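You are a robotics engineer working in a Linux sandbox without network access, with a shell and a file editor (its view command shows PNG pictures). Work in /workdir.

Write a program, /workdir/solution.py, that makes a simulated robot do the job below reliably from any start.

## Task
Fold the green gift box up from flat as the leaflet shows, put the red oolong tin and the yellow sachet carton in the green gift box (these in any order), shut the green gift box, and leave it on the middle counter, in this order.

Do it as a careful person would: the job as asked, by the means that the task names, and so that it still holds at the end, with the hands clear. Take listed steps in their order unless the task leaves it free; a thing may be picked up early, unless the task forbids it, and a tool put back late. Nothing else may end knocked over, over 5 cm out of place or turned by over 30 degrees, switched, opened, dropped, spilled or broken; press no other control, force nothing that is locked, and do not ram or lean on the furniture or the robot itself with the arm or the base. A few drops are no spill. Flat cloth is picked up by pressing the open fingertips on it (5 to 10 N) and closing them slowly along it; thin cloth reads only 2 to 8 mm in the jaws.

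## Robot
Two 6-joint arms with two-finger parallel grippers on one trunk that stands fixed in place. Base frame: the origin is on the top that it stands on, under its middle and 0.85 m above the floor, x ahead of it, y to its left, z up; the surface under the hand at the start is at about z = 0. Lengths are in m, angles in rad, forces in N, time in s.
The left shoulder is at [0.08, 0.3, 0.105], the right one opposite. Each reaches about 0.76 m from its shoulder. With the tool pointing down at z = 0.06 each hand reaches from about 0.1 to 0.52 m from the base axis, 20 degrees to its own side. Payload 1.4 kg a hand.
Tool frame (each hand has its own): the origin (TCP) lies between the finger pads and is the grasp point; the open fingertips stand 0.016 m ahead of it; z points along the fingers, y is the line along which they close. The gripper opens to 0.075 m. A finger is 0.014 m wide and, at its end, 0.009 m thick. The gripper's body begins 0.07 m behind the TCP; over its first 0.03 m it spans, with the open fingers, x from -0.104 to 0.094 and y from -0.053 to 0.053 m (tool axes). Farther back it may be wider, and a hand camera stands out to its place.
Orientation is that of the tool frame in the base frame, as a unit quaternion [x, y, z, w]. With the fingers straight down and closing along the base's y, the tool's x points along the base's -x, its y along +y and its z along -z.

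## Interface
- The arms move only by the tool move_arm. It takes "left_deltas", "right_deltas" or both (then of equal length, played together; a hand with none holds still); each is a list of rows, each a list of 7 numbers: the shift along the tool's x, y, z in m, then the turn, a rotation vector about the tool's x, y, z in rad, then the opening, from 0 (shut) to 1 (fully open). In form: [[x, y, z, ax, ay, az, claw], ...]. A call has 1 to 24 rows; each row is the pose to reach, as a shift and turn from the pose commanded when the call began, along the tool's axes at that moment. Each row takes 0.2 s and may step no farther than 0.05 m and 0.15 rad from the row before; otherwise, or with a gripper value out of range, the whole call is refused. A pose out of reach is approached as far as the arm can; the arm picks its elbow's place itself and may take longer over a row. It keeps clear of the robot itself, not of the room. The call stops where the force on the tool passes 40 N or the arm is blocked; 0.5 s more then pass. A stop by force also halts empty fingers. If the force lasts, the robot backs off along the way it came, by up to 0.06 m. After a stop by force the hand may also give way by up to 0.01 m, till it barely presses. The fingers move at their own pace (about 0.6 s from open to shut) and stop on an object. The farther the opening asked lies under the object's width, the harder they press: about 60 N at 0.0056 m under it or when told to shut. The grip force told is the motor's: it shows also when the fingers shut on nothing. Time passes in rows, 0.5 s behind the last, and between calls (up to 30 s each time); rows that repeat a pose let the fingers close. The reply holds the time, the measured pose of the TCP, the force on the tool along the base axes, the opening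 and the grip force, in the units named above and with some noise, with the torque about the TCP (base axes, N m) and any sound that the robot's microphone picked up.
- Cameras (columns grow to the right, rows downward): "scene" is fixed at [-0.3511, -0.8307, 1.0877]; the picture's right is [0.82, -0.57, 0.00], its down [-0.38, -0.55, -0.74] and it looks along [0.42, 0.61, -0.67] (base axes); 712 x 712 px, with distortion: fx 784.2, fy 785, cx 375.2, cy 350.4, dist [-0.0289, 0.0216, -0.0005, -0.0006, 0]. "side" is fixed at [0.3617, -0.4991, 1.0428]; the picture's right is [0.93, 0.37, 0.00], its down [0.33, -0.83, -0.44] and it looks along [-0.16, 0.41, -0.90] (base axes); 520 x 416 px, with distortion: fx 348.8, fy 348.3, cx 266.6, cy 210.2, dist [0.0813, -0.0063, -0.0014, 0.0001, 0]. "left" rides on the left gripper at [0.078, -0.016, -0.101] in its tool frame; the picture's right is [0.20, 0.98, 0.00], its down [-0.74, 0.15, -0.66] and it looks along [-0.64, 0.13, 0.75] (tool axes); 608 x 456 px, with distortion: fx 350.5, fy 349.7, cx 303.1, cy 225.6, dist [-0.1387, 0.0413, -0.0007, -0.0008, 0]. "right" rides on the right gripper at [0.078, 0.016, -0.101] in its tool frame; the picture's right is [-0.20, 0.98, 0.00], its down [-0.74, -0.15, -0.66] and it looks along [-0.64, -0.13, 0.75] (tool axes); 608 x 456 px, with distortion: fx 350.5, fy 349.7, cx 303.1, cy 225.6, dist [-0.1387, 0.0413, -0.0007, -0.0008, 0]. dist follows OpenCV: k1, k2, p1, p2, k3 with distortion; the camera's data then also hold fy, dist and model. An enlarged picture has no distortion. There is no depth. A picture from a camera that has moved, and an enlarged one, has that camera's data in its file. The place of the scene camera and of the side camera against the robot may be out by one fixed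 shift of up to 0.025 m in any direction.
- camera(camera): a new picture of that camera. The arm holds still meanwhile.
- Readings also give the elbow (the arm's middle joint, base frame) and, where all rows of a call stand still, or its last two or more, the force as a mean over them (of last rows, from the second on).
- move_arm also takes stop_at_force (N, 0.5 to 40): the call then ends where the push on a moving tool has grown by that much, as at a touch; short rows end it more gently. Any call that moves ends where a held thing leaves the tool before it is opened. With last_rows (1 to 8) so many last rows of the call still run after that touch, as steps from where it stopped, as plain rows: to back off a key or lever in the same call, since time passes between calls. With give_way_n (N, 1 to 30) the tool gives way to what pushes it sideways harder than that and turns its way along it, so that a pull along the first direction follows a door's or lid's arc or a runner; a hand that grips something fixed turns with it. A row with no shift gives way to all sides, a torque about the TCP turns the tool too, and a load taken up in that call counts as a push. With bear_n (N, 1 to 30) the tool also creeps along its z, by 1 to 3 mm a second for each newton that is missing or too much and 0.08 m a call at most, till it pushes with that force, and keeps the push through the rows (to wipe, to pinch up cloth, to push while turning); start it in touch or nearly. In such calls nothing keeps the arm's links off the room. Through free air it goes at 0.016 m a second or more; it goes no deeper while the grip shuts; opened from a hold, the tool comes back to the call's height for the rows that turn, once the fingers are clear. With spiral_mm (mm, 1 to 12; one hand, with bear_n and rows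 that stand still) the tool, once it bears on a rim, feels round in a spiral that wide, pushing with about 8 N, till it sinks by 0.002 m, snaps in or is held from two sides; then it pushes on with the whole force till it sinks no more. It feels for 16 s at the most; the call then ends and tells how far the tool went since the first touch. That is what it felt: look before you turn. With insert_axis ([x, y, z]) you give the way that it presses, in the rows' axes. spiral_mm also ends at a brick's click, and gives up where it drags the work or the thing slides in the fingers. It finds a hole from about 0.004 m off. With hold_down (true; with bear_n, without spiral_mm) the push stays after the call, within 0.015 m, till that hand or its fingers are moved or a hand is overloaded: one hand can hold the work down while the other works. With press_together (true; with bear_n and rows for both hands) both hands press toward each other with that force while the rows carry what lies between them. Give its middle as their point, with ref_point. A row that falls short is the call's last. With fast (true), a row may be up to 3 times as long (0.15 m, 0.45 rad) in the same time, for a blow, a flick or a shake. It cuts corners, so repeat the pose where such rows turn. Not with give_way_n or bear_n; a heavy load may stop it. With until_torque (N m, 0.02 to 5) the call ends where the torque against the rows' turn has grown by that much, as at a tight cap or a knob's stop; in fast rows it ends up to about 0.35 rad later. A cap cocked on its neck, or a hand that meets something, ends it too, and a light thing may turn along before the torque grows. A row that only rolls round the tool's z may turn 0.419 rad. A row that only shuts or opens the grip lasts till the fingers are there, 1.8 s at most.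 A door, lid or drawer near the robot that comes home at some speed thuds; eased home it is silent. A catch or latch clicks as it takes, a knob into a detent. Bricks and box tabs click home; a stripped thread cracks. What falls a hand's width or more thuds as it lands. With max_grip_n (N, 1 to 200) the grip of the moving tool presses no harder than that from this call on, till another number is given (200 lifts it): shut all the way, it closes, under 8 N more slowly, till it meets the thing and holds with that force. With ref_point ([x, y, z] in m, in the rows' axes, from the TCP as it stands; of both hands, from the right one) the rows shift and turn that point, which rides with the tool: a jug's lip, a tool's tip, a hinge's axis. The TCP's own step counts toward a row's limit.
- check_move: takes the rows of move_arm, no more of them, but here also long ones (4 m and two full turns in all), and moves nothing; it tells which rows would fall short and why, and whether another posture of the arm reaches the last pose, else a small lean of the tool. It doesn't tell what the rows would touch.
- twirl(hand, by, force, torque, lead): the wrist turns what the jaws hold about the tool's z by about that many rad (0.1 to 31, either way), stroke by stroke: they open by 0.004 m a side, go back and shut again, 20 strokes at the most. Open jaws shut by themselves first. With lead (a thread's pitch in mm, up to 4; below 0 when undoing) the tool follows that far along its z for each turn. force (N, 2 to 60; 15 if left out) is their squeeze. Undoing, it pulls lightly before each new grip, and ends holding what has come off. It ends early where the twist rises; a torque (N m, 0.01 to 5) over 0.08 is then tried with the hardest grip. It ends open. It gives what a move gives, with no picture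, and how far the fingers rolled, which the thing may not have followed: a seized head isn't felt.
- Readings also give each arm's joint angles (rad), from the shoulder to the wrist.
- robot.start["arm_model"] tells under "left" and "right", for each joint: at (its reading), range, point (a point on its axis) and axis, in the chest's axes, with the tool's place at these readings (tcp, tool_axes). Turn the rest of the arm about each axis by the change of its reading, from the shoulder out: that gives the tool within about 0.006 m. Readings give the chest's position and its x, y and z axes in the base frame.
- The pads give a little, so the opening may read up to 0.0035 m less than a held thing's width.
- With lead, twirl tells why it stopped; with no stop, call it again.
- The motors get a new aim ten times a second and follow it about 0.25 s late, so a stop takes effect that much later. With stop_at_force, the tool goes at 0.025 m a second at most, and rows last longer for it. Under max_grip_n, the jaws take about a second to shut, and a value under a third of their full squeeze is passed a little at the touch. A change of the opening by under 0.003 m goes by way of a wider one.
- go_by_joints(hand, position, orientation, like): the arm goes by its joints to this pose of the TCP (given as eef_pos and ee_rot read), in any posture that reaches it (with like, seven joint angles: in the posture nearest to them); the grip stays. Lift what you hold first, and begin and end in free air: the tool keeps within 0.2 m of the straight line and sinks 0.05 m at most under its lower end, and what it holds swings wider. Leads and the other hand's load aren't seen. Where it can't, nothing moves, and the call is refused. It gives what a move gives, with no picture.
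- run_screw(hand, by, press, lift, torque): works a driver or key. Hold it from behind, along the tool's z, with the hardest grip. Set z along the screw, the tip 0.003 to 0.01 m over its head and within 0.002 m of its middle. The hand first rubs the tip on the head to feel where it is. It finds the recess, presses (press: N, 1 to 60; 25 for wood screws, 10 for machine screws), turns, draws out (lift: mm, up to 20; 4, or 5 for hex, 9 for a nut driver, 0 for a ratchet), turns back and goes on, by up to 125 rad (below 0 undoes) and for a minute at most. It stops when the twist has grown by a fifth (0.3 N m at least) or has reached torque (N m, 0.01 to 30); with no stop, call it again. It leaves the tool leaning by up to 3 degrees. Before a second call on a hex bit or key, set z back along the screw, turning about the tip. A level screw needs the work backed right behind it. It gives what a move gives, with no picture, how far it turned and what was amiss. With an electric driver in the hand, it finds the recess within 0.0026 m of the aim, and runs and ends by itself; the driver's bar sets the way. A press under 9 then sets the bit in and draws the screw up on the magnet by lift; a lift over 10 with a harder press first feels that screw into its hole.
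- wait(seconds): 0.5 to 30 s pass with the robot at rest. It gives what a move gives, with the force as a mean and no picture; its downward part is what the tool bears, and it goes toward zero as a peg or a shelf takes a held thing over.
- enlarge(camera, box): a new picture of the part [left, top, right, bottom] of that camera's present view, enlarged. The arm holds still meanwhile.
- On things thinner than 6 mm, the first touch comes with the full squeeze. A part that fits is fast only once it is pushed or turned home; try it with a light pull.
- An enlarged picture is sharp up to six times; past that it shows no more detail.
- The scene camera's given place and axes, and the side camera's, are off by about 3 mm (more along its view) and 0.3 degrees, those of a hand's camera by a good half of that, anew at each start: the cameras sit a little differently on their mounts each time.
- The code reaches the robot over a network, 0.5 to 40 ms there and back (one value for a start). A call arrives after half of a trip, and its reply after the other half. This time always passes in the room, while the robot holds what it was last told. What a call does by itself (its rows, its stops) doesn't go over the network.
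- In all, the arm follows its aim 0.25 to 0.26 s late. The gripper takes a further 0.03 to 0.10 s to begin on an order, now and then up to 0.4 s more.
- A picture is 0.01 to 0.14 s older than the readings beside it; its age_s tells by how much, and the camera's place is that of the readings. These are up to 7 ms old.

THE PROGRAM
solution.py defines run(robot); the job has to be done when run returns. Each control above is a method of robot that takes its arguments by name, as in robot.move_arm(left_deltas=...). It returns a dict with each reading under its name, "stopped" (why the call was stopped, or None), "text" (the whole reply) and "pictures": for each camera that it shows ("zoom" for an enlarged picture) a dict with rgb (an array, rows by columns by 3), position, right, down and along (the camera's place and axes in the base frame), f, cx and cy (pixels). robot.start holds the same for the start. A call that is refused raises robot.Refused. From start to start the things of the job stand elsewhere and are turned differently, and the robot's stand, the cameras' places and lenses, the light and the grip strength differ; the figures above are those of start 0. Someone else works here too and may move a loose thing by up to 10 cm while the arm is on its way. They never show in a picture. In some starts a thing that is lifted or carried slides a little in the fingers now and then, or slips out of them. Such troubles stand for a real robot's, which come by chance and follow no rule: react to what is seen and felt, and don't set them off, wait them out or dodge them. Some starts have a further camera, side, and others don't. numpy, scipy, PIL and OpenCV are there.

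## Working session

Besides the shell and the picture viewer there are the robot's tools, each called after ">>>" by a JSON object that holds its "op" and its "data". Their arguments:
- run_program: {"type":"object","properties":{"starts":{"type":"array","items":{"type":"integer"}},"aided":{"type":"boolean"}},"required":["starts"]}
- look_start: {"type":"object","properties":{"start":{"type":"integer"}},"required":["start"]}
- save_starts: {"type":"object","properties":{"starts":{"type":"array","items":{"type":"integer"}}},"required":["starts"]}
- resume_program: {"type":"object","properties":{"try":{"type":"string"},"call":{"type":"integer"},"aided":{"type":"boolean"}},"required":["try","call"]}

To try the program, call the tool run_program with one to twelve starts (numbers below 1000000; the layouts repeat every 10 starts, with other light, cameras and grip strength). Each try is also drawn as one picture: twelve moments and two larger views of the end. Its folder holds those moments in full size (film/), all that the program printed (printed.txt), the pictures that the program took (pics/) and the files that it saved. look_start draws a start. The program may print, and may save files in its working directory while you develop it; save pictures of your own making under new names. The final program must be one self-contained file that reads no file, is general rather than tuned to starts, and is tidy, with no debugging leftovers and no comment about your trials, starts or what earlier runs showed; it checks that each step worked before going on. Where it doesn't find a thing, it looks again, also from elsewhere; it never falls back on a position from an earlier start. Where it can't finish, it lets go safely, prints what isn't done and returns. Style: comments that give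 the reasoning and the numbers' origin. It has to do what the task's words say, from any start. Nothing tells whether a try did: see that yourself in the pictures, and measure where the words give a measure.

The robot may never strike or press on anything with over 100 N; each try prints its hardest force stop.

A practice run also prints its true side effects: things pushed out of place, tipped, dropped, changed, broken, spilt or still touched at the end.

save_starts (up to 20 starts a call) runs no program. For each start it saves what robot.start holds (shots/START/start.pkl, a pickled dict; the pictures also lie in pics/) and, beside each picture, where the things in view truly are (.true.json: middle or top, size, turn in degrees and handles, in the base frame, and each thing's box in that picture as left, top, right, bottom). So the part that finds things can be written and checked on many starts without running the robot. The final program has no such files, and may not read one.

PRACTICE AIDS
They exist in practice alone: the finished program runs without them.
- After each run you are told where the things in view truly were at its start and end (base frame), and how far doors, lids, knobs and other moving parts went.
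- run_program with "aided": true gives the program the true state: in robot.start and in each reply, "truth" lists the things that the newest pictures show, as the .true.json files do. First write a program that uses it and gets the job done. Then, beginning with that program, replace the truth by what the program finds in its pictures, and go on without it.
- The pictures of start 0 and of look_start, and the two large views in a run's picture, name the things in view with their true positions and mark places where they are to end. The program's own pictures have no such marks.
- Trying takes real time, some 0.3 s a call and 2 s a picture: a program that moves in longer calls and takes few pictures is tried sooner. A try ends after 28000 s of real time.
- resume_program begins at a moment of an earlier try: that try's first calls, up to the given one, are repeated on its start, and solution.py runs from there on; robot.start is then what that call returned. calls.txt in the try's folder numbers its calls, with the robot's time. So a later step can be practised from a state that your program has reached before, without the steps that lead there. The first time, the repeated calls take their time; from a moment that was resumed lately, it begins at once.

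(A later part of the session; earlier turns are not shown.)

```bash
cd /workdir; cat src/a_geometry.py src/b_arm.py
```

```text
"""Folds the green gift box, packs the red tin and the yellow carton, and shuts the box.

Lengths are in mm, forces in N, angles in degrees (joint angles in rad); poses are 4 x 4 matrices.

The program keeps a model of the box (its pose and sixteen creases) and fits it to pictures after
every step. The same fit calibrates the cameras and the arms, whose readings alone are several
degrees off. What the model shows decides the next step, so a step that failed is done again.
"""
import collections
import contextlib
import itertools
import re

import cv2
import numpy as np
from scipy.spatial.transform import Rotation


class Trouble(Exception):
    """A step did not go as meant: let go, look, and decide anew."""


class Blocked(Trouble):
    """There is no free way to a pose; nothing has moved."""


# ---------------------------------------------------------------------------------- geometry

X, Y, Z = np.eye(3)
NIL = np.zeros(3)
HANDS = ('left', 'right')
SIGN = {'left': 1, 'right': -1}
OTHER = {'left': 'right', 'right': 'left'}
norm = np.linalg.norm


def unit(v):
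    return np.asarray(v, float) / norm(v)


def heading(azimuth):
    return np.array([np.cos(np.radians(azimuth)), np.sin(np.radians(azimuth)), 0])


def bearing(v):
    return np.degrees(np.arctan2(v[1], v[0]))


def wrap(angle):
    return (angle + 180) % 360 - 180


def spin(vector):
    """Rotation matrix of a rotation vector in degrees."""
    return cv2.Rodrigues(np.radians(np.asarray(vector, float)))[0]


def turn(axis, angle):
    return spin(unit(axis) * angle)


def rotvec(R):
    return np.degrees(cv2.Rodrigues(np.ascontiguousarray(R))[0][:, 0])


def pose(p=NIL, R=np.eye(3)):
    T = np.eye(4)
    T[:3, :3], T[:3, 3] = R, p
    return T


def up(z):
    return pose([0, 0, z])


def flat(x, y, yaw):
    return pose([x, y, 0], turn(Z, yaw))


def about(point, vector):
    R = spin(vector)
    return pose(point - R @ point, R)


def inv(T):
    return pose(-T[:3, :3].T @ T[:3, 3], T[:3, :3].T)


def apply(T, points):
    return np.asarray(points, float) @ T[:3, :3].T + T[:3, 3]


def mix(A, B, share):
    """The pose that share of the way from A to B."""
    return pose(A[:3, 3] + share * (B[:3, 3] - A[:3, 3]), A[:3, :3] @ spin(share * rotvec(A[:3, :3].T @ B[:3, :3])))


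def gap(A, B):
    """Distance and angle between two poses."""
    return norm(A[:3, 3] - B[:3, 3]), norm(rotvec(A[:3, :3].T @ B[:3, :3]))


def blend(x, table):
    """Row of a table, interpolated at x in its first column."""
    columns = np.array(table, float).T
    return [np.interp(x, columns[0], column) for column in columns[1:]]


# ---------------------------------------------------------------------------------- the box
# The box's frame lies under the middle of its floor: x (called u) towards the lid, y (v) to the
# left. Panels are outlined where they lie in the flat blank; sizes are measured from pictures of it.
# A crease reads 0 when flat and 90 when the box is finished.

CARD = 3.0
HALF_DEPTH, HALF_WIDTH, HEIGHT = 51.4, 83.3, 61.1
LID_FOOT, LID_END, TUCK_END = 112.5, 212.1, 266.0
EAR_FOOT, WING_FOOT = 80.0, 72.3
OUTER_END, TOP_END, INNER_END = 144.3, 151.0, 209.5
LETTER = {1: 'L', -1: 'R'}


def _panels():
    """name: (parent, a point on the crease, outline)"""
    def both(half):
        return half + [(u, -v) for u, v in half[::-1]]

    def strip(u0, u1, v):
        return both([(u0, v), (u1, v)])

    notch = [(11 * np.cos(a) - LID_FOOT, 11 * np.sin(a)) for a in np.radians([15, 45, 70, 90])]
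    tuck = [(LID_END, 67), (246, 67), (253.7, 65.5), (260.1, 61.1), (264.5, 54.7), (TUCK_END, 47)]
    ear = [(54.5, EAR_FOOT), (54.5, 123), (58.5, 127.3), (93.5, 127.3), (108, 103), (109.7, EAR_FOOT)]
    wing = [(114, WING_FOOT), (118, 87), (127, 100), (140, 112), (155.5, 122.5), (185.5, 122.5), (204, WING_FOOT)]
    outer = [(-52, HALF_WIDTH), (-52, OUTER_END), (52, OUTER_END), (52, HALF_WIDTH)]
    top = [(-48.5, OUTER_END), (-48.5, TOP_END), (48.5, TOP_END), (48.5, OUTER_END)]
    inner = [(-48.2, TOP_END), (-45, INNER_END), (-10, INNER_END), (-8, 212.5), (8, 212.5), (10, INNER_END),
             (45, INNER_END), (48.2, TOP_END)]
    panels = {'floor': (None, None, strip(-HALF_DEPTH, HALF_DEPTH, HALF_WIDTH)),
              'front': ('floor', (-HALF_DEPTH, 0), both(notch + [(-LID_FOOT, EAR_FOOT), (-HALF_DEPTH, EAR_FOOT)])),
              'back': ('floor', (HALF_DEPTH, 0), strip(HALF_DEPTH, LID_FOOT, EAR_FOOT)),
              'lid': ('back', (LID_FOOT, 0), strip(LID_FOOT, LID_END, WING_FOOT)),
              'tuck': ('lid', (LID_END, 0), both(tuck))}
    for s, k in LETTER.items():
        for name, parent, v, outline in (('front ear', 'front', EAR_FOOT, [(-u, v) for u, v in ear]),
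                                         ('back ear', 'back', EAR_FOOT, ear), ('wing', 'lid', WING_FOOT, wing),
                                         ('outer', 'floor', HALF_WIDTH, outer), ('top', 'outer' + k, OUTER_END, top),
                                         ('inner', 'top' + k, TOP_END, inner)):
            panels[name + k] = (parent, (0, s * v), [(u, s * w) for u, w in outline])
    return panels


PANELS = _panels()
NAMES = list(PANELS)
CREASES = NAMES[1:]


def _hinge(name):
    """A point on the crease (at mid-thickness), its axis, and the way from it to the panel's free end."""
    point = np.array([*PANELS[name][1], CARD / 2])
    out = np.sign([point[0], point[1], 0])
    return point, np.cross(out, Z), out


def _twist(point, axis):
    A = np.zeros((4, 4))
    A[:3, :3] = np.cross(np.eye(3), axis)
    A[:3, 3] = np.cross(point, axis)
    return A


def _hangs_on(panel, crease):
    return panel is not None and (panel == crease or _hangs_on(PANELS[panel][0], crease))


HINGE = {name: _hinge(name) for name in CREASES}
TWIST = {name: _twist(*HINGE[name][:2]) for name in CREASES}
HANGS_ON = np.array([[_hangs_on(panel, crease) for crease in CREASES] for panel in NAMES])


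def fold(angles, box=np.eye(4)):
    """Pose of every panel. Creases not named are flat; angles may be arrays, for many boxes at once."""
    poses = {'floor': box}
    for name in CREASES:
        a, A = np.radians(angles.get(name, 0))[..., None, None], TWIST[name]
        poses[name] = poses[PANELS[name][0]] @ (np.eye(4) + np.sin(a) * A + (1 - np.cos(a)) * (A @ A))
    return poses


def _map():
    """Which panel lies where in the blank, four cells to the mm, with 80 mm of margin."""
    cells = np.full((620 * 4, 560 * 4), 255, np.uint8)
    for i, name in enumerate(NAMES):
        corners = (np.array(PANELS[name][2]) + [200, 310]) * 4 - .5
        cv2.fillPoly(cells, [np.round(corners * 16).astype(np.int32)], i, shift=4)
    return cells


PANEL_MAP = _map()
OUTSIDE = np.array([cv2.distanceTransform((PANEL_MAP[2::4, 2::4] != i).astype(np.uint8), cv2.DIST_L2, 5)
                    for i in range(len(NAMES))])


def lookup(cells, u, v, per_mm=1):
    rows = np.clip((v + 310) * per_mm, 0, cells.shape[0] - 1).astype(int)
    return cells[rows, np.clip((u + 200) * per_mm, 0, cells.shape[1] - 1).astype(int)]


def cast(poses, eye, rays, names=NAMES):
    """What each ray meets first: distance, panel number (-1: none), and whether it is a face, not a cut edge."""
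    far, who, face = np.full(len(rays), np.inf), np.full(len(rays), -1), np.zeros(len(rays), bool)
    for name in names:
        i, start, way = NAMES.index(name), apply(inv(poses[name]), eye), rays @ poses[name][:3, :3]
        for z, out in ((CARD, 1), (0, -1)):
            t = (z - start[2]) / np.where(abs(way[:, 2]) < 1e-9, 1e-9, way[:, 2])
            near = np.flatnonzero((t > 0) & (t < far))
            near = near[lookup(PANEL_MAP, start[0] + t[near] * way[near, 0], start[1] + t[near] * way[near, 1], 4) == i]
            far[near], who[near], face[near] = t[near], i, (start[2] - z) * out > 0
    return far, who, face


RIM_STEP = 3.0


def _rims():
    """Points along the cut edges: panel number, place, and the way out of the panel."""
    rows = []
    for i, name in enumerate(NAMES):
        outline = np.array(PANELS[name][2], float)
        for a, b in zip(outline, np.roll(outline, -1, 0)):
            count = int(norm(b - a) / RIM_STEP) - 1
            for share in (np.arange(count) + 1) / (count + 1):
                p, along = a + share * (b - a), unit(b - a)
                for out in ([-along[1], along[0]], [along[1], -along[0]]):
                    if lookup(PANEL_MAP, *(p + .8 * np.array(out)), 4) == 255:
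                        rows.append([i, *p, CARD / 2, *out, 0])
    rows = np.array(rows)
    return rows[:, 0].astype(int), rows[:, 1:4], rows[:, 4:]


def _folds():
    """Points along the creases: panel number, its parent's number, place, and the crease's axis."""
    rows = []
    for name in CREASES:
        point, axis, out = HINGE[name]
        corners = np.c_[PANELS[name][2], np.zeros(len(PANELS[name][2]))]
        ends = corners[abs((corners - point) @ out) < .1] @ axis
        for along in np.arange(ends.min() + RIM_STEP, ends.max() - RIM_STEP, RIM_STEP):
            rows.append([NAMES.index(name), NAMES.index(PANELS[name][0]), *point + along * axis, *axis])
    rows = np.array(rows)
    return rows[:, 0].astype(int), rows[:, 1].astype(int), rows[:, 2:5], rows[:, 5:]


RIM_PANEL, RIM_POINT, RIM_OUT = _rims()
FOLD_PANEL, FOLD_PARENT, FOLD_POINT, FOLD_AXIS = _folds()


def stacked(poses):
    return np.stack(np.broadcast_arrays(*[poses[name] for name in NAMES]), -3)


def carry(frames, points):
    """Each point, moved by its own frame."""
    return swing(frames, points) + frames[..., :3, 3]


def swing(frames, vectors):
    return np.einsum('...ij,...j->...i', frames[..., :3, :3], vectors)


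def _hull(name):
    """Sixteen corners round the panel, for drawing it."""
    corners = list(cv2.convexHull(np.float32(PANELS[name][2]))[:, 0])
    while len(corners) < 16:
        i = int(np.argmax([norm(corners[k] - corners[k - 1]) for k in range(len(corners))]))
        corners.insert(i, (corners[i] + corners[i - 1]) / 2)
    return np.c_[corners, np.full(16, CARD / 2), np.ones(16)]


HULL = {name: _hull(name) for name in NAMES}


def outlines(poses, names=NAMES):
    """Corners of these panels in the room: boxes x panels x corners x 3."""
    parts = [HULL[name] @ np.swapaxes(poses[name].reshape(-1, 4, 4), 1, 2) for name in names]
    return np.stack(np.broadcast_arrays(*parts), 1)[..., :3]


# ---------------------------------------------------------------------------------- the arms
# Link lengths and ranges are those of robot.start["arm_model"], with the right arm's sense of turning.

FOOT = {'left': np.array([60., 300, 105]), 'right': np.array([60., -300, 105])}
UPPER_ARM, FOREARM, ELBOW_BEND, WRIST = 264., 252.3, .2403, 74.
HAND = np.array([43.9, 0, 166.4])
LOW = np.array([-2.58, -1.5359, .0349, -1.5359, -1.5359, -2.0595])
HIGH = np.array([2.58, 2.0595, 3.0543, 1.5359, 1.5359, 2.0595])
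TIP = np.array([0, 0, 16.])

# How far each joint trails its command by friction (rad), and how far it gives way beyond that
# (rad per N m): from the joint readings in free air and while pressing on the counter.
SLACK = np.radians([.35, .2, .35, 1.35, .52, .48])
GIVE = 1 / np.array([200, 400, 280, 14, 15, 10.])

# What is calibrated for an arm, as (expected value, spread): six joint offsets, the sag of joints
# 2 to 5 in degrees per N m, shift and tilt of its foot, shift and turn of its camera.
ARM_GUESS = np.array([0, 0, .7, 0, 0, 0] + [.07, .05, .7, .7] + [0, 0, 0, -.1, -.6] + [-1.4, .6, -1.3, 0, 0, 0])
ARM_SPREAD = np.array([1, 1, 1, 3, 3, 3] + [.05, .05, .3, .3] + [12, 6, 4, .3, .5] + [1.5, 1.5, 1.5, .2, .2, .2])


def swivel(axis, angle):
    """Rotation matrices about a coordinate axis (0, 1, 2), for an angle or an array of them, in rad."""
    R = np.zeros(np.shape(angle) + (3, 3))
    i, j = (axis + 1) % 3, (axis + 2) % 3
    R[..., axis, axis], R[..., j, i], R[..., i, j] = 1, np.sin(angle), -np.sin(angle)
    R[..., i, i] = R[..., j, j] = np.cos(angle)
    return R


def links(hand, q):
    """Shoulder, elbow, wrist and hand joint, and the frames of the foot, the wrist and the tool."""
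    q = np.asarray(q).T
    base = swivel(2, q[0])
    shoulder = FOOT[hand] + 20 * base[..., 0]
    elbow = shoulder + UPPER_ARM * (base @ swivel(1, q[1]))[..., 2]
    wrist = elbow + FOREARM * (base @ swivel(1, q[1] + q[2] - ELBOW_BEND))[..., 2]
    pitched = base @ swivel(1, q[1] + q[2] + q[3])
    return shoulder, elbow, wrist, wrist + WRIST * pitched[..., 2], base, pitched, pitched @ swivel(0, q[4]) @ swivel(2, q[5])


def forward(hand, q):
    *_, knuckle, _, _, R = links(hand, q)
    return pose(knuckle + R @ HAND, R)


def inverse(hand, T):
    """Joint angles for a tool pose, and how far (rad) they are from the nearest limit."""
    R = T[:3, :3]
    knuckle = T[:3, 3] - R @ HAND - FOOT[hand]
    base = np.arctan2(knuckle[1], knuckle[0])
    M = swivel(2, -base) @ R
    pitch = np.arctan2(M[0, 2], M[2, 2]) % (2 * np.pi)
    r, z = np.hypot(*knuckle[:2]) - 20 - WRIST * np.sin(pitch), knuckle[2] - WRIST * np.cos(pitch)
    stretch = (r * r + z * z - UPPER_ARM ** 2 - FOREARM ** 2) / (2 * UPPER_ARM * FOREARM)
    bend = np.arccos(np.clip(stretch, -1, 1))
    lean = np.arctan2(r, z) - np.arctan2(FOREARM * np.sin(bend), UPPER_ARM + FOREARM * np.cos(bend))
    q = np.array([base, lean, bend + ELBOW_BEND, pitch - lean - bend - ELBOW_BEND,
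                  -np.arcsin(np.clip(M[1, 2], -1, 1)), np.arctan2(M[1, 0], M[1, 1])])
    return q, min(np.min(q - LOW), np.min(HIGH - q), (.97 - stretch) * 4)


def torques(hand, q, force=NIL):
    """Joint torques (N m) of the links' own weight, and those that exert a force with the fingertips."""
    shoulder, elbow, wrist, knuckle, base, pitched, R = links(hand, q)
    axes = np.array([Z, base[:, 1], base[:, 1], base[:, 1], pitched[:, 0], R[:, 2]])
    joints = np.array([FOOT[hand], shoulder, elbow, wrist, knuckle, knuckle])
    centres = np.array([(shoulder + elbow) / 2, (elbow + wrist) / 2, (wrist + knuckle) / 2, knuckle, knuckle + 70 * R[:, 2]])
    carried = np.triu(np.ones((6, 6)))[:, 1:] * [1.2, 1., .5, .4, .8] * 9.81    # rough link masses in kg
    moment = carried @ centres - carried.sum(1)[:, None] * joints
    weight = moment[:, 0] * axes[:, 1] - moment[:, 1] * axes[:, 0]
    return weight / 1e3, np.sum(axes * ((knuckle + R @ (HAND + TIP) - joints) @ np.cross(np.eye(3), force)), 1) / 1e3


def flex(calibration):
    return np.radians(np.r_[0, calibration[6:10], 0])


def offsets(hand, calibration, q):
    """True joint angles less those read."""
    return np.radians(calibration[:6]) + flex(calibration) * torques(hand, q)[0]


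def footing(hand, calibration):
    return pose(calibration[10:13]) @ about(FOOT[hand], [*calibration[13:15], 0])


def true_tool(hand, calibration, q):
    return footing(hand, calibration) @ forward(hand, q + offsets(hand, calibration, q))


def aimed(azimuth, tilt, camera, side=1):
    """Tool orientation: upright with its camera towards one azimuth, then tilted so that the fingers
    point towards another. side = -1 mirrors it."""
    x = heading(side * camera)
    return turn(np.cross(heading(side * azimuth), Z), tilt) @ np.c_[x, np.cross(-Z, x), -Z]


def at(point, R, anchor=TIP):
    """The tool pose that brings a point of the tool (the middle of the fingertips) to this point."""
    return pose(np.asarray(point, float) - R @ anchor, R)


def _hand_balls():
    """Balls (x, y, z, radius) that fill a finger, a blade that widens away from the camera, and the hand."""
    finger = [(x, r, 16 - behind, r + 1)
              for behind, r, width, count in ((4, 4, 3, 2), (13, 4, 8, 2), (24, 4.5, 19, 3), (37, 7, 30, 3),
                                              (52, 9, 45, 4), (68, 11, 77, 5))
              for x in np.linspace(-width, 7 - r, count)]
    palm = [(x, y, -79, 15) for x in np.linspace(-90, -4, 5) for y in (-35, -12, 12, 35)]
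    palm += [(-44, 0, -112, 34), (-44, 0, -140, 34), (80, 0, -114, 30), (15, 0, -115, 16), (42, 0, -115, 16)]
    return np.array(finger, float), np.array(palm, float)


FINGER, PALM = _hand_balls()
RADII = np.r_[FINGER[:, 3], FINGER[:, 3], PALM[:, 3], 35, 44, 62, [38] * 4, [48] * 2, [38] * 5, [48] * 2]
IN_FINGERS, IN_HAND = 2 * len(FINGER), 2 * len(FINGER) + len(PALM)
POST = np.array([[16., 0, 60], [-116, 0, 400]])    # the rod of the robot's head, between the arms


def fingers(width):
    one = FINGER[:, :3] + [0, width / 2, 0]
    return np.r_[one, one * [1, -1, 1]]


def balls(hand, q, width):
    """Middles of the balls that stand for hand and arm (see RADII), for each row of joint angles."""
    q = np.atleast_2d(q)
    shoulder, elbow, wrist, knuckle, base, pitched, R = links(hand, q)
    shares = np.linspace(.2, 1, 5)
    forearm = base @ swivel(1, q[:, 1] + q[:, 2])
    crank = elbow + forearm @ [-60, 0, 35]    # the forearm is cranked 60 mm off the elbow
    arm = [knuckle, knuckle - 62 * pitched[..., 0], wrist + forearm @ [14, 0, 4]]
    arm += [wrist + f * (crank - wrist) for f in shares] + [elbow] + [elbow + f * (shoulder - elbow) for f in shares]
    arm += [0 * shoulder + FOOT[hand] - z * Z for z in (35, 70)]
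    own = np.r_[fingers(width), PALM[:, :3]] + HAND
    return np.concatenate([knuckle[:, None] + own @ np.swapaxes(R, 1, 2), np.stack(arm, 1)], 1)
```

```bash
cd /workdir; cat src/c_vision.py
```

```text
# ---------------------------------------------------------------------------------- seeing

ITEMS = {'tin': np.array([88., 52, 17]), 'carton': np.array([94., 55, 17])}    # measured from pictures
LEAFLET_LEAN = .445    # it leans back by 24 degrees
CELL = 3               # pixels to a cell of the coarse maps

# Where each part lies in the estimated state: the box (shift, tilt, yaw), its creases, the fixed
# cameras (shift, turn) and the arms' calibrations.
SLOT = {'box': slice(0, 6), 'creases': slice(6, 22), 'scene': slice(22, 28), 'side': slice(28, 34),
        'left': slice(34, 55), 'right': slice(55, 76)}
STATE = 76


GOOD_FIT, POOR_FIT = .7, .55    # share of the expected edges that is found when the model is right, and wrong


def tint_of(rgb):
    """The camera's colour cast, from the pale surfaces that fill most of a picture."""
    pixels = rgb[::4, ::4].reshape(-1, 3) + 1.
    bright, dull = pixels.max(1), pixels.min(1)
    pale = pixels[(bright < 245) & (dull > 50) & (dull > .7 * bright)]
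    return np.median(pale / pale.mean(1, keepdims=True), 0) if len(pale) > 200 else np.ones(3)


def given_pose(picture):
    axes = Rotation.from_matrix(np.c_[picture['right'], picture['down'], picture['along']]).as_matrix()
    return pose(np.array(picture['position']) * 1e3, axes)


class View:
    """One picture, freed of distortion and colour cast, with maps of the colours that matter."""

    def __init__(self, picture, source, tint, robot_balls, mount=None):
        self.source, self.mount = source, mount
        self.focal = np.array([picture['f'], picture.get('fy', picture['f'])])
        self.centre = np.array([picture['cx'], picture['cy']])
        self.given = given_pose(picture)
        self.joints = None if mount is None else inverse(source, self.given @ inv(mount))[0]
        self.size = np.array(picture['rgb'].shape[1::-1])
        lens = np.array([[self.focal[0], 0, self.centre[0]], [0, self.focal[1], self.centre[1]], [0, 0, 1]])
        maps = cv2.initUndistortRectifyMap(lens, np.array(picture.get('dist', [0] * 5), float), None, lens,
                                           tuple(map(int, self.size)), cv2.CV_32FC1)
        self.rgb = cv2.remap(np.ascontiguousarray(picture['rgb']), *maps, cv2.INTER_LINEAR, borderMode=cv2.BORDER_REPLICATE)
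        r, g, b = cv2.split(cv2.GaussianBlur(np.float32(self.rgb), (0, 0), .7) / np.float32(tint) + 4)
        # Ratios of the channels hold in sun and shade alike; half-way up each ramp lies between
        # the thing's colour and the counter's grey or the cut edges' tan.
        over_red, over_blue = np.log(g / r), np.log(g / b)
        self.chroma = g - r
        ramps = {'box': np.minimum(over_red, 1.6 * over_blue),
                 'tin': -over_red - 1.5 * np.maximum(over_blue, 0) - .05,
                 'carton': np.min([over_blue - over_red - .14, 4 * over_blue + 2.2 * over_red, .25 - 3 * over_red], 0)}
        self.colour = {thing: np.clip(ramp / .24, 0, 1) for thing, ramp in ramps.items()}
        self.robot_balls = robot_balls
        self.pose = self.given
        self.hidden = self.weight = None

    def pixels(self, points):
        local = apply(inv(self.pose), points)
        return local[..., :2] / np.maximum(local[..., 2:], 8) * self.focal + self.centre

    def rays(self, pixels):
        rays = np.c_[(pixels - self.centre) / self.focal, np.ones(len(pixels))] @ self.pose[:3, :3].T
        return rays / norm(rays, axis=1, keepdims=True)

    def sample(self, image, pixels, outside=0):
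        at_ = np.float32(pixels).reshape(-1, 2)
        at_ = np.pad(at_, ((0, -len(at_) % 256 + 256), (0, 0))).reshape(-1, 256, 2)
        values = cv2.remap(image, at_, None, cv2.INTER_LINEAR, borderValue=outside)
        return values.ravel()[:pixels.size // 2].reshape(pixels.shape[:-1])

    def shrunk(self, image):
        w, h = self.size // CELL
        return cv2.resize(image[:h * CELL, :w * CELL], (int(w), int(h)), interpolation=cv2.INTER_AREA)

    def mask_robot(self):
        self.hidden = np.zeros(self.size[::-1], np.float32)
        depth = apply(inv(self.pose), self.robot_balls[:, :3])[:, 2]
        for centre, z, r in zip(self.pixels(self.robot_balls[:, :3]), depth, self.robot_balls[:, 3]):
            if z > r + 15 and abs(centre).max() < 3000:
                slant = np.hypot(1, norm((centre - self.centre) / self.focal))
                cv2.circle(self.hidden, tuple(map(int, centre)), int((1.15 * r + 3) * self.focal[0] / z * slant), 1, -1)

    def solid(self, *things):
        """Where these things' colours fill more than a cut edge's width."""
        return cv2.morphologyEx(np.max([self.colour[thing] for thing in things], 0), cv2.MORPH_OPEN, np.ones((9, 9)))

    def scale(self, point):
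        """mm to a pixel at that point."""
        return max(norm(point - self.pose[:3, 3]), 150) / self.focal[0]

    def draw(self, shapes, canvas=None):
        """Yields the coarse silhouette of each set of convex polygons."""
        empty = np.zeros(self.size[::-1] // CELL, np.float32) if canvas is None else canvas
        for polygons in np.int32(np.clip(((self.pixels(shapes) + .5) / CELL - .5) * 4, -30000, 30000)):
            canvas = empty.copy()
            for polygon in polygons:
                cv2.fillConvexPoly(canvas, polygon, 1, shift=2)
            yield canvas

    def overlap(self, shapes, weight, canvas=None):
        """For each set of polygons, the weight that it covers, in mm2."""
        area = (CELL * self.scale(shapes[0].reshape(-1, 3).mean(0))) ** 2
        return area * np.array([drawn.ravel() @ weight.ravel() for drawn in self.draw(shapes, canvas)])

    def evidence(self, thing, doubt=0):
        """+1 where the picture has the thing's colour, -1 where it has not, 0 behind the robot."""
        colour = self.colour[thing]
        return self.shrunk(colour * (1 - doubt) - (1 - colour) * (1 - self.hidden))


def grid(*axes):
    return np.array(list(itertools.product(*axes)), float)


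def climb(merit, start, steps, reach=2):
    """Coarse-to-fine search on a grid round the best point so far."""
    best = np.array(start, float)
    for step in steps:
        options = best + grid(*[range(-reach, reach + 1)] * len(best)) * step
        best = options[np.argmax(merit(options))]
    return best


def flats(options, z=0):
    """Poses on the counter from rows of x, y and yaw."""
    T = np.tile(up(z), (len(options), 1, 1))
    T[:, :3, :3], T[:, :2, 3] = swivel(2, np.radians(options[:, 2])), options[:, :2]
    return T


class World:
    """What is known of the box, the items, the leaflet, the cameras and the arms: a Kalman filter."""

    def __init__(self):
        self.state = np.r_[np.zeros(34), ARM_GUESS, ARM_GUESS]
        fixed = [14] * 3 + [.35] * 3    # as the task states for the fixed cameras
        self.covariance = np.diag(np.r_[np.ones(22), fixed, fixed, ARM_SPREAD, ARM_SPREAD] ** 2)
        self.items = {}        # name: pose of its middle, for those on the counter
        self.leaflet = None    # x of its foot, and the y of its two ends
        self.locked = {}       # crease: angle, for those that a finished side wall holds
        self.agreement, self.found = 0., 0

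    @property
    def box(self):
        x = self.state
        return pose(x[:3], spin([x[3], x[4], 0]) @ turn(Z, x[5]))

    @property
    def angles(self):
        return dict(zip(CREASES, self.state[SLOT['creases']]))

    def calibration(self, hand):
        return self.state[SLOT[hand]]

    def spread(self, crease):
        i = 6 + CREASES.index(crease)
        return self.covariance[i, i] ** .5

    def expect(self, box=None, angles=()):
        if box is not None:
            self.state[:6] = [*box[:2, 3], 0, 0, 0, bearing(box[:3, 0])]
        for name, angle in dict(angles).items():
            self.state[6 + CREASES.index(name)] = angle

    def forget(self, box_spread, crease_spreads):
        """The box may have moved: start it afresh, level on the counter, and keep the calibration."""
        self.state[2:5] = 0
        self.covariance[:22], self.covariance[:, :22] = 0, 0
        self.covariance[:22, :22] = np.diag(np.r_[box_spread, crease_spreads] ** 2.)

    def camera(self, view, state, wobble=np.zeros(6)):
        """True pose of a view's camera; wobble is what the calibration leaves unexplained in it."""
        part = state[SLOT[view.source]]
        if view.mount is None:
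            return pose(view.given[:3, 3] + part[:3] + wobble[:3], spin(part[3:] + wobble[3:]) @ view.given[:3, :3])
        tool = true_tool(view.source, part, view.joints)
        return pose(wobble[:3]) @ about(tool[:3, 3], wobble[3:]) @ tool @ view.mount @ pose(
            view.mount[:3, :3].T @ part[15:18], spin(part[18:]))

    def prepare(self, view, wobble=np.zeros(6)):
        view.pose = self.camera(view, self.state, wobble)
        view.mask_robot()
        view.hidden = np.maximum(view.hidden, view.solid('tin', 'carton'))
        doubt = np.zeros_like(view.hidden)
        if self.leaflet is not None:    # its pictures are green too
            foot, right, left = self.leaflet
            sheet = [[foot + LEAFLET_LEAN * z, y, z] for z, ys in ((0, (right, left)), (265, (left, right)))
                     for y in np.linspace(*ys, 8)]
            cv2.fillConvexPoly(doubt, np.int32(np.clip(view.pixels(sheet), -9000, 9000)), .6)
        view.weight = view.evidence('box', doubt)

    # Coarse searches by silhouette: they bring the model within reach of the fit to edges.

    def place(self, views, steps, start=None):
        """Shifts and turns the box on the counter to where its silhouette fits best."""
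        local = outlines(fold(self.angles))[0]
        start = self.state[[0, 1, 5]] if start is None else start

        def merit(options):
            shapes = carry(flats(options)[:, None, None], local)
            return sum(view.overlap(shapes, view.weight) for view in views) - 3 * norm(options - start, axis=1)

        best = climb(merit, start, steps)
        self.state[[0, 1, 5]] = best
        return merit(best[None])[0]

    def aim(self, view):
        """The wobble that turns a hand camera's picture onto the box, before that arm is calibrated."""
        shapes, placed = outlines(fold(self.angles, self.box)), view.pose
        pivot = true_tool(view.source, self.calibration(view.source), view.joints)[:3, 3]

        def merit(options):
            turned = [apply(about(placed[:3, 3], -placed[:3, :3] @ option), shapes[0]) for option in options]
            return view.overlap(np.array(turned), view.weight) - 10 * norm(options, axis=1)

        vector = placed[:3, :3] @ climb(merit, NIL, (4, 1.5))
        return np.r_[apply(about(placed[:3, 3], vector), pivot) - pivot, vector]

    def scan(self, views, ranges, expected):
        """Tries one crease, or two together, through their ranges: the faces must lie on green, and
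        the cut edges, which show a panel even in front of another one, must not."""
        creases, step = list(ranges), 2 if len(ranges) == 1 else 6
        options = grid(*[expected[name] + step * np.arange((low - expected[name]) // step, (high - expected[name]) / step + 1)
                         for name, (low, high) in ranges.items()])
        moving = HANGS_ON[:, [CREASES.index(name) for name in creases]].any(1)
        still = [name for name, moves in zip(NAMES, moving) if not moves]
        poses = fold({**self.angles, **dict(zip(creases, options.T))}, self.box)
        shapes = outlines(poses, [name for name in NAMES if name not in still])
        rim = np.flatnonzero(moving[RIM_PANEL])[::len(creases) ** 2]
        frames = stacked(poses)[:, RIM_PANEL[rim]]
        points, outward = carry(frames, RIM_POINT[rim]), swing(frames, RIM_OUT[rim])
        merit = -100 * np.minimum(((options - [expected[name] for name in creases]) / 20) ** 2, 2).sum(1)
        for view in views:
            rest = next(view.draw(outlines(poses, still)))
            merit += view.overlap(shapes, view.weight, rest)
            rays = points - view.pose[:3, 3]
            far = norm(rays, axis=2)
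            rays /= far[..., None]
            pixels = view.pixels(points)
            green = view.sample(view.colour['box'], pixels, .5)
            gain = np.maximum(-np.sum(rays * outward, 2), 0) * view.sample(rest, pixels / CELL)
            gain *= (1 - green) * (1 - view.sample(view.hidden, pixels)) - green
            counts = np.nonzero(gain)
            gain[counts] *= cast(poses, view.pose[:3, 3], rays[counts], still)[0] > far[counts] - 2
            merit += 2 * CARD * RIM_STEP * len(creases) ** 2 * gain.sum(1)
        self.expect(angles=zip(creases, options[np.argmax(merit)]))

    # The fine fit.

    @staticmethod
    def edges(view, poses):
        """Where this view should show a green face bordering on something else: along cut edges, and along
        creases that stand against the background. Gives panel numbers, points and normals in the picture."""
        eye, frames = view.pose[:3, 3], stacked(poses)
        eyes = np.einsum('nji,nj->ni', frames[:, :3, :3], eye - frames[:, :3, 3])
        upper = RIM_POINT + np.outer(np.sign(eyes[RIM_PANEL, 2] - CARD / 2) * CARD / 2, Z)
        flank = np.cross(FOLD_AXIS, eyes[FOLD_PARENT] - FOLD_POINT)
        flank /= norm(flank, axis=1, keepdims=True)
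        panels, twins = np.r_[RIM_PANEL, FOLD_PARENT, FOLD_PARENT], np.r_[RIM_PANEL, FOLD_PANEL, FOLD_PANEL]
        local = np.r_[upper, FOLD_POINT + flank * CARD / 2, FOLD_POINT - flank * CARD / 2]
        points = carry(frames[panels], local)
        pixels = view.pixels(points)
        along = view.pixels(points + swing(frames[panels], np.r_[np.cross(RIM_OUT, Z), FOLD_AXIS, FOLD_AXIS])) - pixels
        outward = view.pixels(points + swing(frames[panels], np.r_[RIM_OUT, flank, -flank])) - pixels
        normal = np.c_[-along[:, 1], along[:, 0]] / (norm(along, axis=1, keepdims=True) + 1e-9)
        normal *= np.sign(np.sum(normal * outward, 1))[:, None]
        keep = np.flatnonzero((pixels > 6).all(1) & (pixels < view.size - 7).all(1) & (norm(along, axis=1) > .15)
                              & (view.sample(view.hidden, pixels + 5 * normal) < .5))
        cut = panels[keep] == twins[keep]
        inward = np.where(cut, 2.5, 2.5 + CARD / view.scale(frames[0, :3, 3]))[:, None]
        probes = np.r_[pixels[keep] - inward * normal[keep], pixels[keep] + 2 * normal[keep]]
        _, who, face = (part.reshape(2, -1) for part in cast(poses, eye, view.rays(probes)))
        own = (who[0] == panels[keep]) | (who[0] == twins[keep])
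        keep = keep[own & face[0] & np.where(cut, ~face[1], who[1] < 0)]
        return panels[keep], local[keep], normal[keep]

    @staticmethod
    def seek(view, pixels, normal, reach):
        """How far along each normal the green ends (pixels), and whether it does so within reach."""
        steps = np.arange(-np.ceil(reach) - 4, np.ceil(reach) + 4.1, .5)
        line = pixels[:, None] + steps[:, None] * normal[:, None]
        green, chroma = view.sample(view.colour['box'], line), view.sample(view.chroma, line)
        ends = (green[:, 3:-13] > .5) & (np.minimum(green[:, 10:-6], green[:, 13:-3]) < .5)
        strength = np.sqrt(np.maximum(chroma[:, 6:-10] - chroma[:, 10:-6], 0)) * ends * (1 - .5 * abs(steps[8:-8]) / (reach + 1))
        rows, best = np.arange(len(line)), np.argmax(strength, 1)
        near = best[:, None] + np.arange(4, 12)
        slope = np.maximum(chroma[rows[:, None], near] - chroma[rows[:, None], near + 1], 0) ** 2 + 1e-9
        return np.sum(slope * (steps[near] + .25), 1) / slope.sum(1), strength[rows, best] > 0

    def fit(self, views, prior, reaches=(7, 4.5, 3, 2, 2), wobbles=None):
        """Fits the whole state to the edges in these views, starting from the present state. Returns the
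        share of the expected edges that was found."""
        size = STATE + 6 * len(views)
        loose = [[.2] * 3 + [.01] * 3 if view.mount is None else [.7] * 3 + [.25] * 3 for view in views]
        known = np.diag(np.r_[np.zeros(STATE), np.ravel(loose) ** -2.])
        known[:STATE, :STATE] = np.linalg.inv(self.covariance)
        prior = np.r_[prior, np.zeros(size - STATE)]
        x = np.r_[self.state, np.zeros(size - STATE) if wobbles is None else np.ravel(wobbles)]
        own = [np.arange(STATE + 6 * i, STATE + 6 * i + 6) for i in range(len(views))]
        motions = [self.camera_motion(view, x, columns) for view, columns in zip(views, own)]
        for round_, reach in enumerate(reaches):
            self.state = x[:STATE]
            poses = fold(self.angles, self.box)
            for view, columns in zip(views, own):
                view.pose = self.camera(view, x, x[columns])
            if round_ % 2 == 0:
                edges = [self.edges(view, poses) for view in views]
            parts = [self.residuals(view, poses, *found, motion, reach) for view, found, motion in zip(views, edges, motions)]
            error, slopes = np.concatenate([part[0] for part in parts]), np.vstack([part[1] for part in parts])
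            change = np.zeros(size)
            for _ in range(4):    # Cauchy weights; an edge point counts as good to about 1 mm
                weight = 1 / (1 + ((error + slopes @ change) / max(.6, reach / 4)) ** 2)
                information = known + (slopes.T * weight) @ slopes
                change = np.linalg.solve(information, known @ (prior - x) - (slopes.T * weight) @ error)
            x = x + change
        self.state, self.covariance = x[:STATE], np.linalg.inv(information)[:STATE, :STATE]
        self.found = int(np.sum(abs(error + slopes @ change) < 1))
        return self.found / (sum(len(found[0]) for found in edges) + 10)

    def camera_motion(self, view, x, columns):
        """How each entry of the state shifts and turns a view's camera: 6 x entries, in mm and degrees."""
        motion, base = np.zeros((6, len(x))), self.camera(view, x, x[columns])
        for i in np.r_[np.arange(STATE)[SLOT[view.source]], columns]:
            nudged = x + .1 * (np.arange(len(x)) == i)
            moved = self.camera(view, nudged, nudged[columns])
            motion[:, i] = np.r_[moved[:3, 3] - base[:3, 3], rotvec(moved[:3, :3] @ base[:3, :3].T)] / .1
        return motion

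    def residuals(self, view, poses, panels, local, normal, motion, reach):
        """Distances (mm) from the model's edges to those seen, and their slopes over the state."""
        points = carry(stacked(poses)[panels], local)
        shift, found = self.seek(view, view.pixels(points), normal, reach / view.scale(self.state[:3]) + .5)
        points, normal, panels = points[found], normal[found], panels[found]
        seen = apply(inv(view.pose), points)
        across = np.c_[normal, -np.sum(normal * seen[:, :2], 1) / seen[:, 2]] @ view.pose[:3, :3].T

        def rigid(pivot):
            return np.c_[across, np.radians(np.cross(points - pivot, across))]

        slopes = -rigid(view.pose[:3, 3]) @ motion
        slopes[:, :6] = rigid(self.state[:3])
        moment = rigid(NIL)[:, 3:]
        for i, name in enumerate(CREASES):
            point, axis = apply(poses[name], HINGE[name][0]), poses[name][:3, :3] @ HINGE[name][1]
            slopes[:, 6 + i] = HANGS_ON[panels, i] * (moment @ axis + np.radians(across @ np.cross(point, axis)))
        return -shift[found] * seen[:, 2] / view.focal[0], slopes

    def update(self, views, ranges, efforts=3):
        """Fits the box to new views. The creases named are searched through their ranges; if the edges
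        then agree badly, so is the box's place, and at last every crease round its expected angle."""
        self.expect(angles=self.locked)
        for view in views:
            self.prepare(view)
        expected, start, covariance, best = self.angles, self.state.copy(), self.covariance, None
        for effort in range(efforts):
            if effort == 2:
                ranges = {name: ranges.get(name, (max(angle - 25, -15), angle + 25)) for name, angle in expected.items()}
            loose = [name for name in CREASES if name in ranges and name not in self.locked]
            self.state, self.covariance = start.copy(), covariance.copy()
            for view in views:
                view.pose = self.camera(view, self.state)
            if effort:
                self.place(views, [[14, 14, 6], [5, 5, 2]] if effort == 1 else [[45, 45, 15], [14, 14, 6], [5, 5, 2]])
            for name in loose:
                chain = {'back': 'lid', 'lid': 'tuck', 'outerL': 'topL', 'outerR': 'topR'}.get(name)
                if chain in loose:
                    self.scan(views, {name: ranges[name], chain: ranges[chain]}, expected)
                self.scan(views, {name: ranges[name]}, expected)
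            self.forget([10, 10, .4, .5, .5, 4], [1 if name in self.locked else 10 if name in loose else 4 for name in CREASES])
            agreement = self.fit(views, self.state.copy())
            if best is None or agreement > best[0] + .04:
                best = agreement, self.state, self.covariance, self.found
            if best[0] > GOOD_FIT:
                break
        self.agreement, self.state, self.covariance, self.found = best
        if self.agreement < GOOD_FIT:    # a poor fit must not spoil the calibration
            self.state[22:], self.covariance[22:, 22:] = start[22:], covariance[22:, 22:]
            self.covariance[:22, 22:], self.covariance[22:, :22] = 0, 0

    def find_blank(self, views):
        """Searches the counter in front of the robot for the flat blank."""
        for view in views:
            self.prepare(view)
        local = outlines(fold({}))[0]
        options = grid(range(0, 321, 40), range(-200, 281, 40), range(-180, 180, 20))
        shapes = carry(flats(options)[:, None, None], local)
        merit = sum(view.overlap(shapes, view.weight) for view in views)
        steps = [[12, 12, 6], [4, 4, 2]]
        self.place(views, steps, max(options[np.argsort(-merit)[:4]], key=lambda start: self.place(views, steps, start)))
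        self.forget([50, 50, .05, .03, .03, 20], np.full(16, .2))
        self.agreement = self.fit(views, self.state.copy(), (20, 12, 7, 4, 3, 2, 2))

    def calibrate(self, view):
        """Takes in a hand camera's picture of the blank while that lies still."""
        state, covariance = self.state.copy(), self.covariance
        self.prepare(view)
        wobble = self.aim(view)
        self.prepare(view, wobble)
        self.agreement = self.fit([view], state, (12, 8, 5, 3, 2, 2), [wobble])
        if self.agreement < GOOD_FIT or self.found < 50:
            self.state, self.covariance = state, covariance
            return False
        return True

    def find_leaflet(self, views):
        """The leaning plane on which the green pictures seen from several places coincide."""
        spots = grid(range(-400, 601, 6), range(15, 230, 6))
        poses, best = fold(self.angles, self.box), (0, None)
        for view in views:
            self.prepare(view)
            blank = cv2.resize(next(view.draw(outlines(poses))), tuple(map(int, view.size)))
            known = 1 - np.maximum(view.hidden, cv2.dilate(blank, np.ones((13, 13))))
            view.marks = known * view.colour['box'], known * (1 - view.colour['box'])
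        for foot in range(280, 560, 4):
            points = np.c_[foot + LEAFLET_LEAN * spots[:, 1], spots]
            green, plain = np.array([[view.sample(mark, view.pixels(points)) for mark in view.marks] for view in views]).sum(0)
            votes = green * (green - 1 - plain) / (green + plain + 1)
            if np.maximum(votes, 0).sum() > best[0]:
                ys = spots[(votes > .3), 0]
                best = np.maximum(votes, 0).sum(), (foot, *np.percentile(ys, [1, 99]) + [-40, 40]) if len(ys) > 20 else None
        self.leaflet = best[1]

    def find_item(self, views, name, near=None, height=0):
        """Pose of the tin or the carton on the counter (or, near a point, that much above it), or None."""
        half = ITEMS[name] / 2
        corners = grid((-1, 1), (-1, 1), (-1, 1)) * half
        faces = corners[[[1, 3, 7, 5], [0, 1, 3, 2], [4, 5, 7, 6], [0, 1, 5, 4], [2, 3, 7, 6]]]
        weights, blobs = [], []
        for view in views:
            view.pose = self.camera(view, self.state)
            view.mask_robot()
            weights.append(view.evidence(name))
            weights[-1] *= np.where(weights[-1] < 0, .4, 1)    # print and glare break up its colour
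            spots = cv2.morphologyEx(np.uint8(weights[-1] > .3), cv2.MORPH_OPEN, np.ones((2, 2)))
            _, _, stats, middles = cv2.connectedComponentsWithStats(spots)
            for area, ray in zip(stats[1:, 4], view.rays(middles[1:] * CELL + 1)):
                point = view.pose[:3, 3] + ray * (height + 12 - view.pose[2, 3]) / min(ray[2], -.01)
                within = -50 < point[0] < 550 and abs(point[1]) < 620 if near is None else norm((point - near)[:2]) < 60
                if within:
                    blobs.append((area * (CELL * view.scale(point)) ** 2, *point[:2]))
        if not blobs or max(blobs)[0] < 150:
            return None

        def merit(options):
            shapes = carry(flats(options, height + half[2])[:, None, None], faces)
            return sum(view.overlap(shapes, weight) for view, weight in zip(views, weights))

        options = grid(range(-30, 31, 10), range(-30, 31, 10), range(0, 180, 20)) + [*max(blobs)[1:], 0]
        best = climb(merit, options[np.argmax(merit(options))], [[4, 4, 6], [1.5, 1.5, 2]])
        return flats(best[None], height + half[2])[0] if merit(best[None])[0] > 600 else None
```

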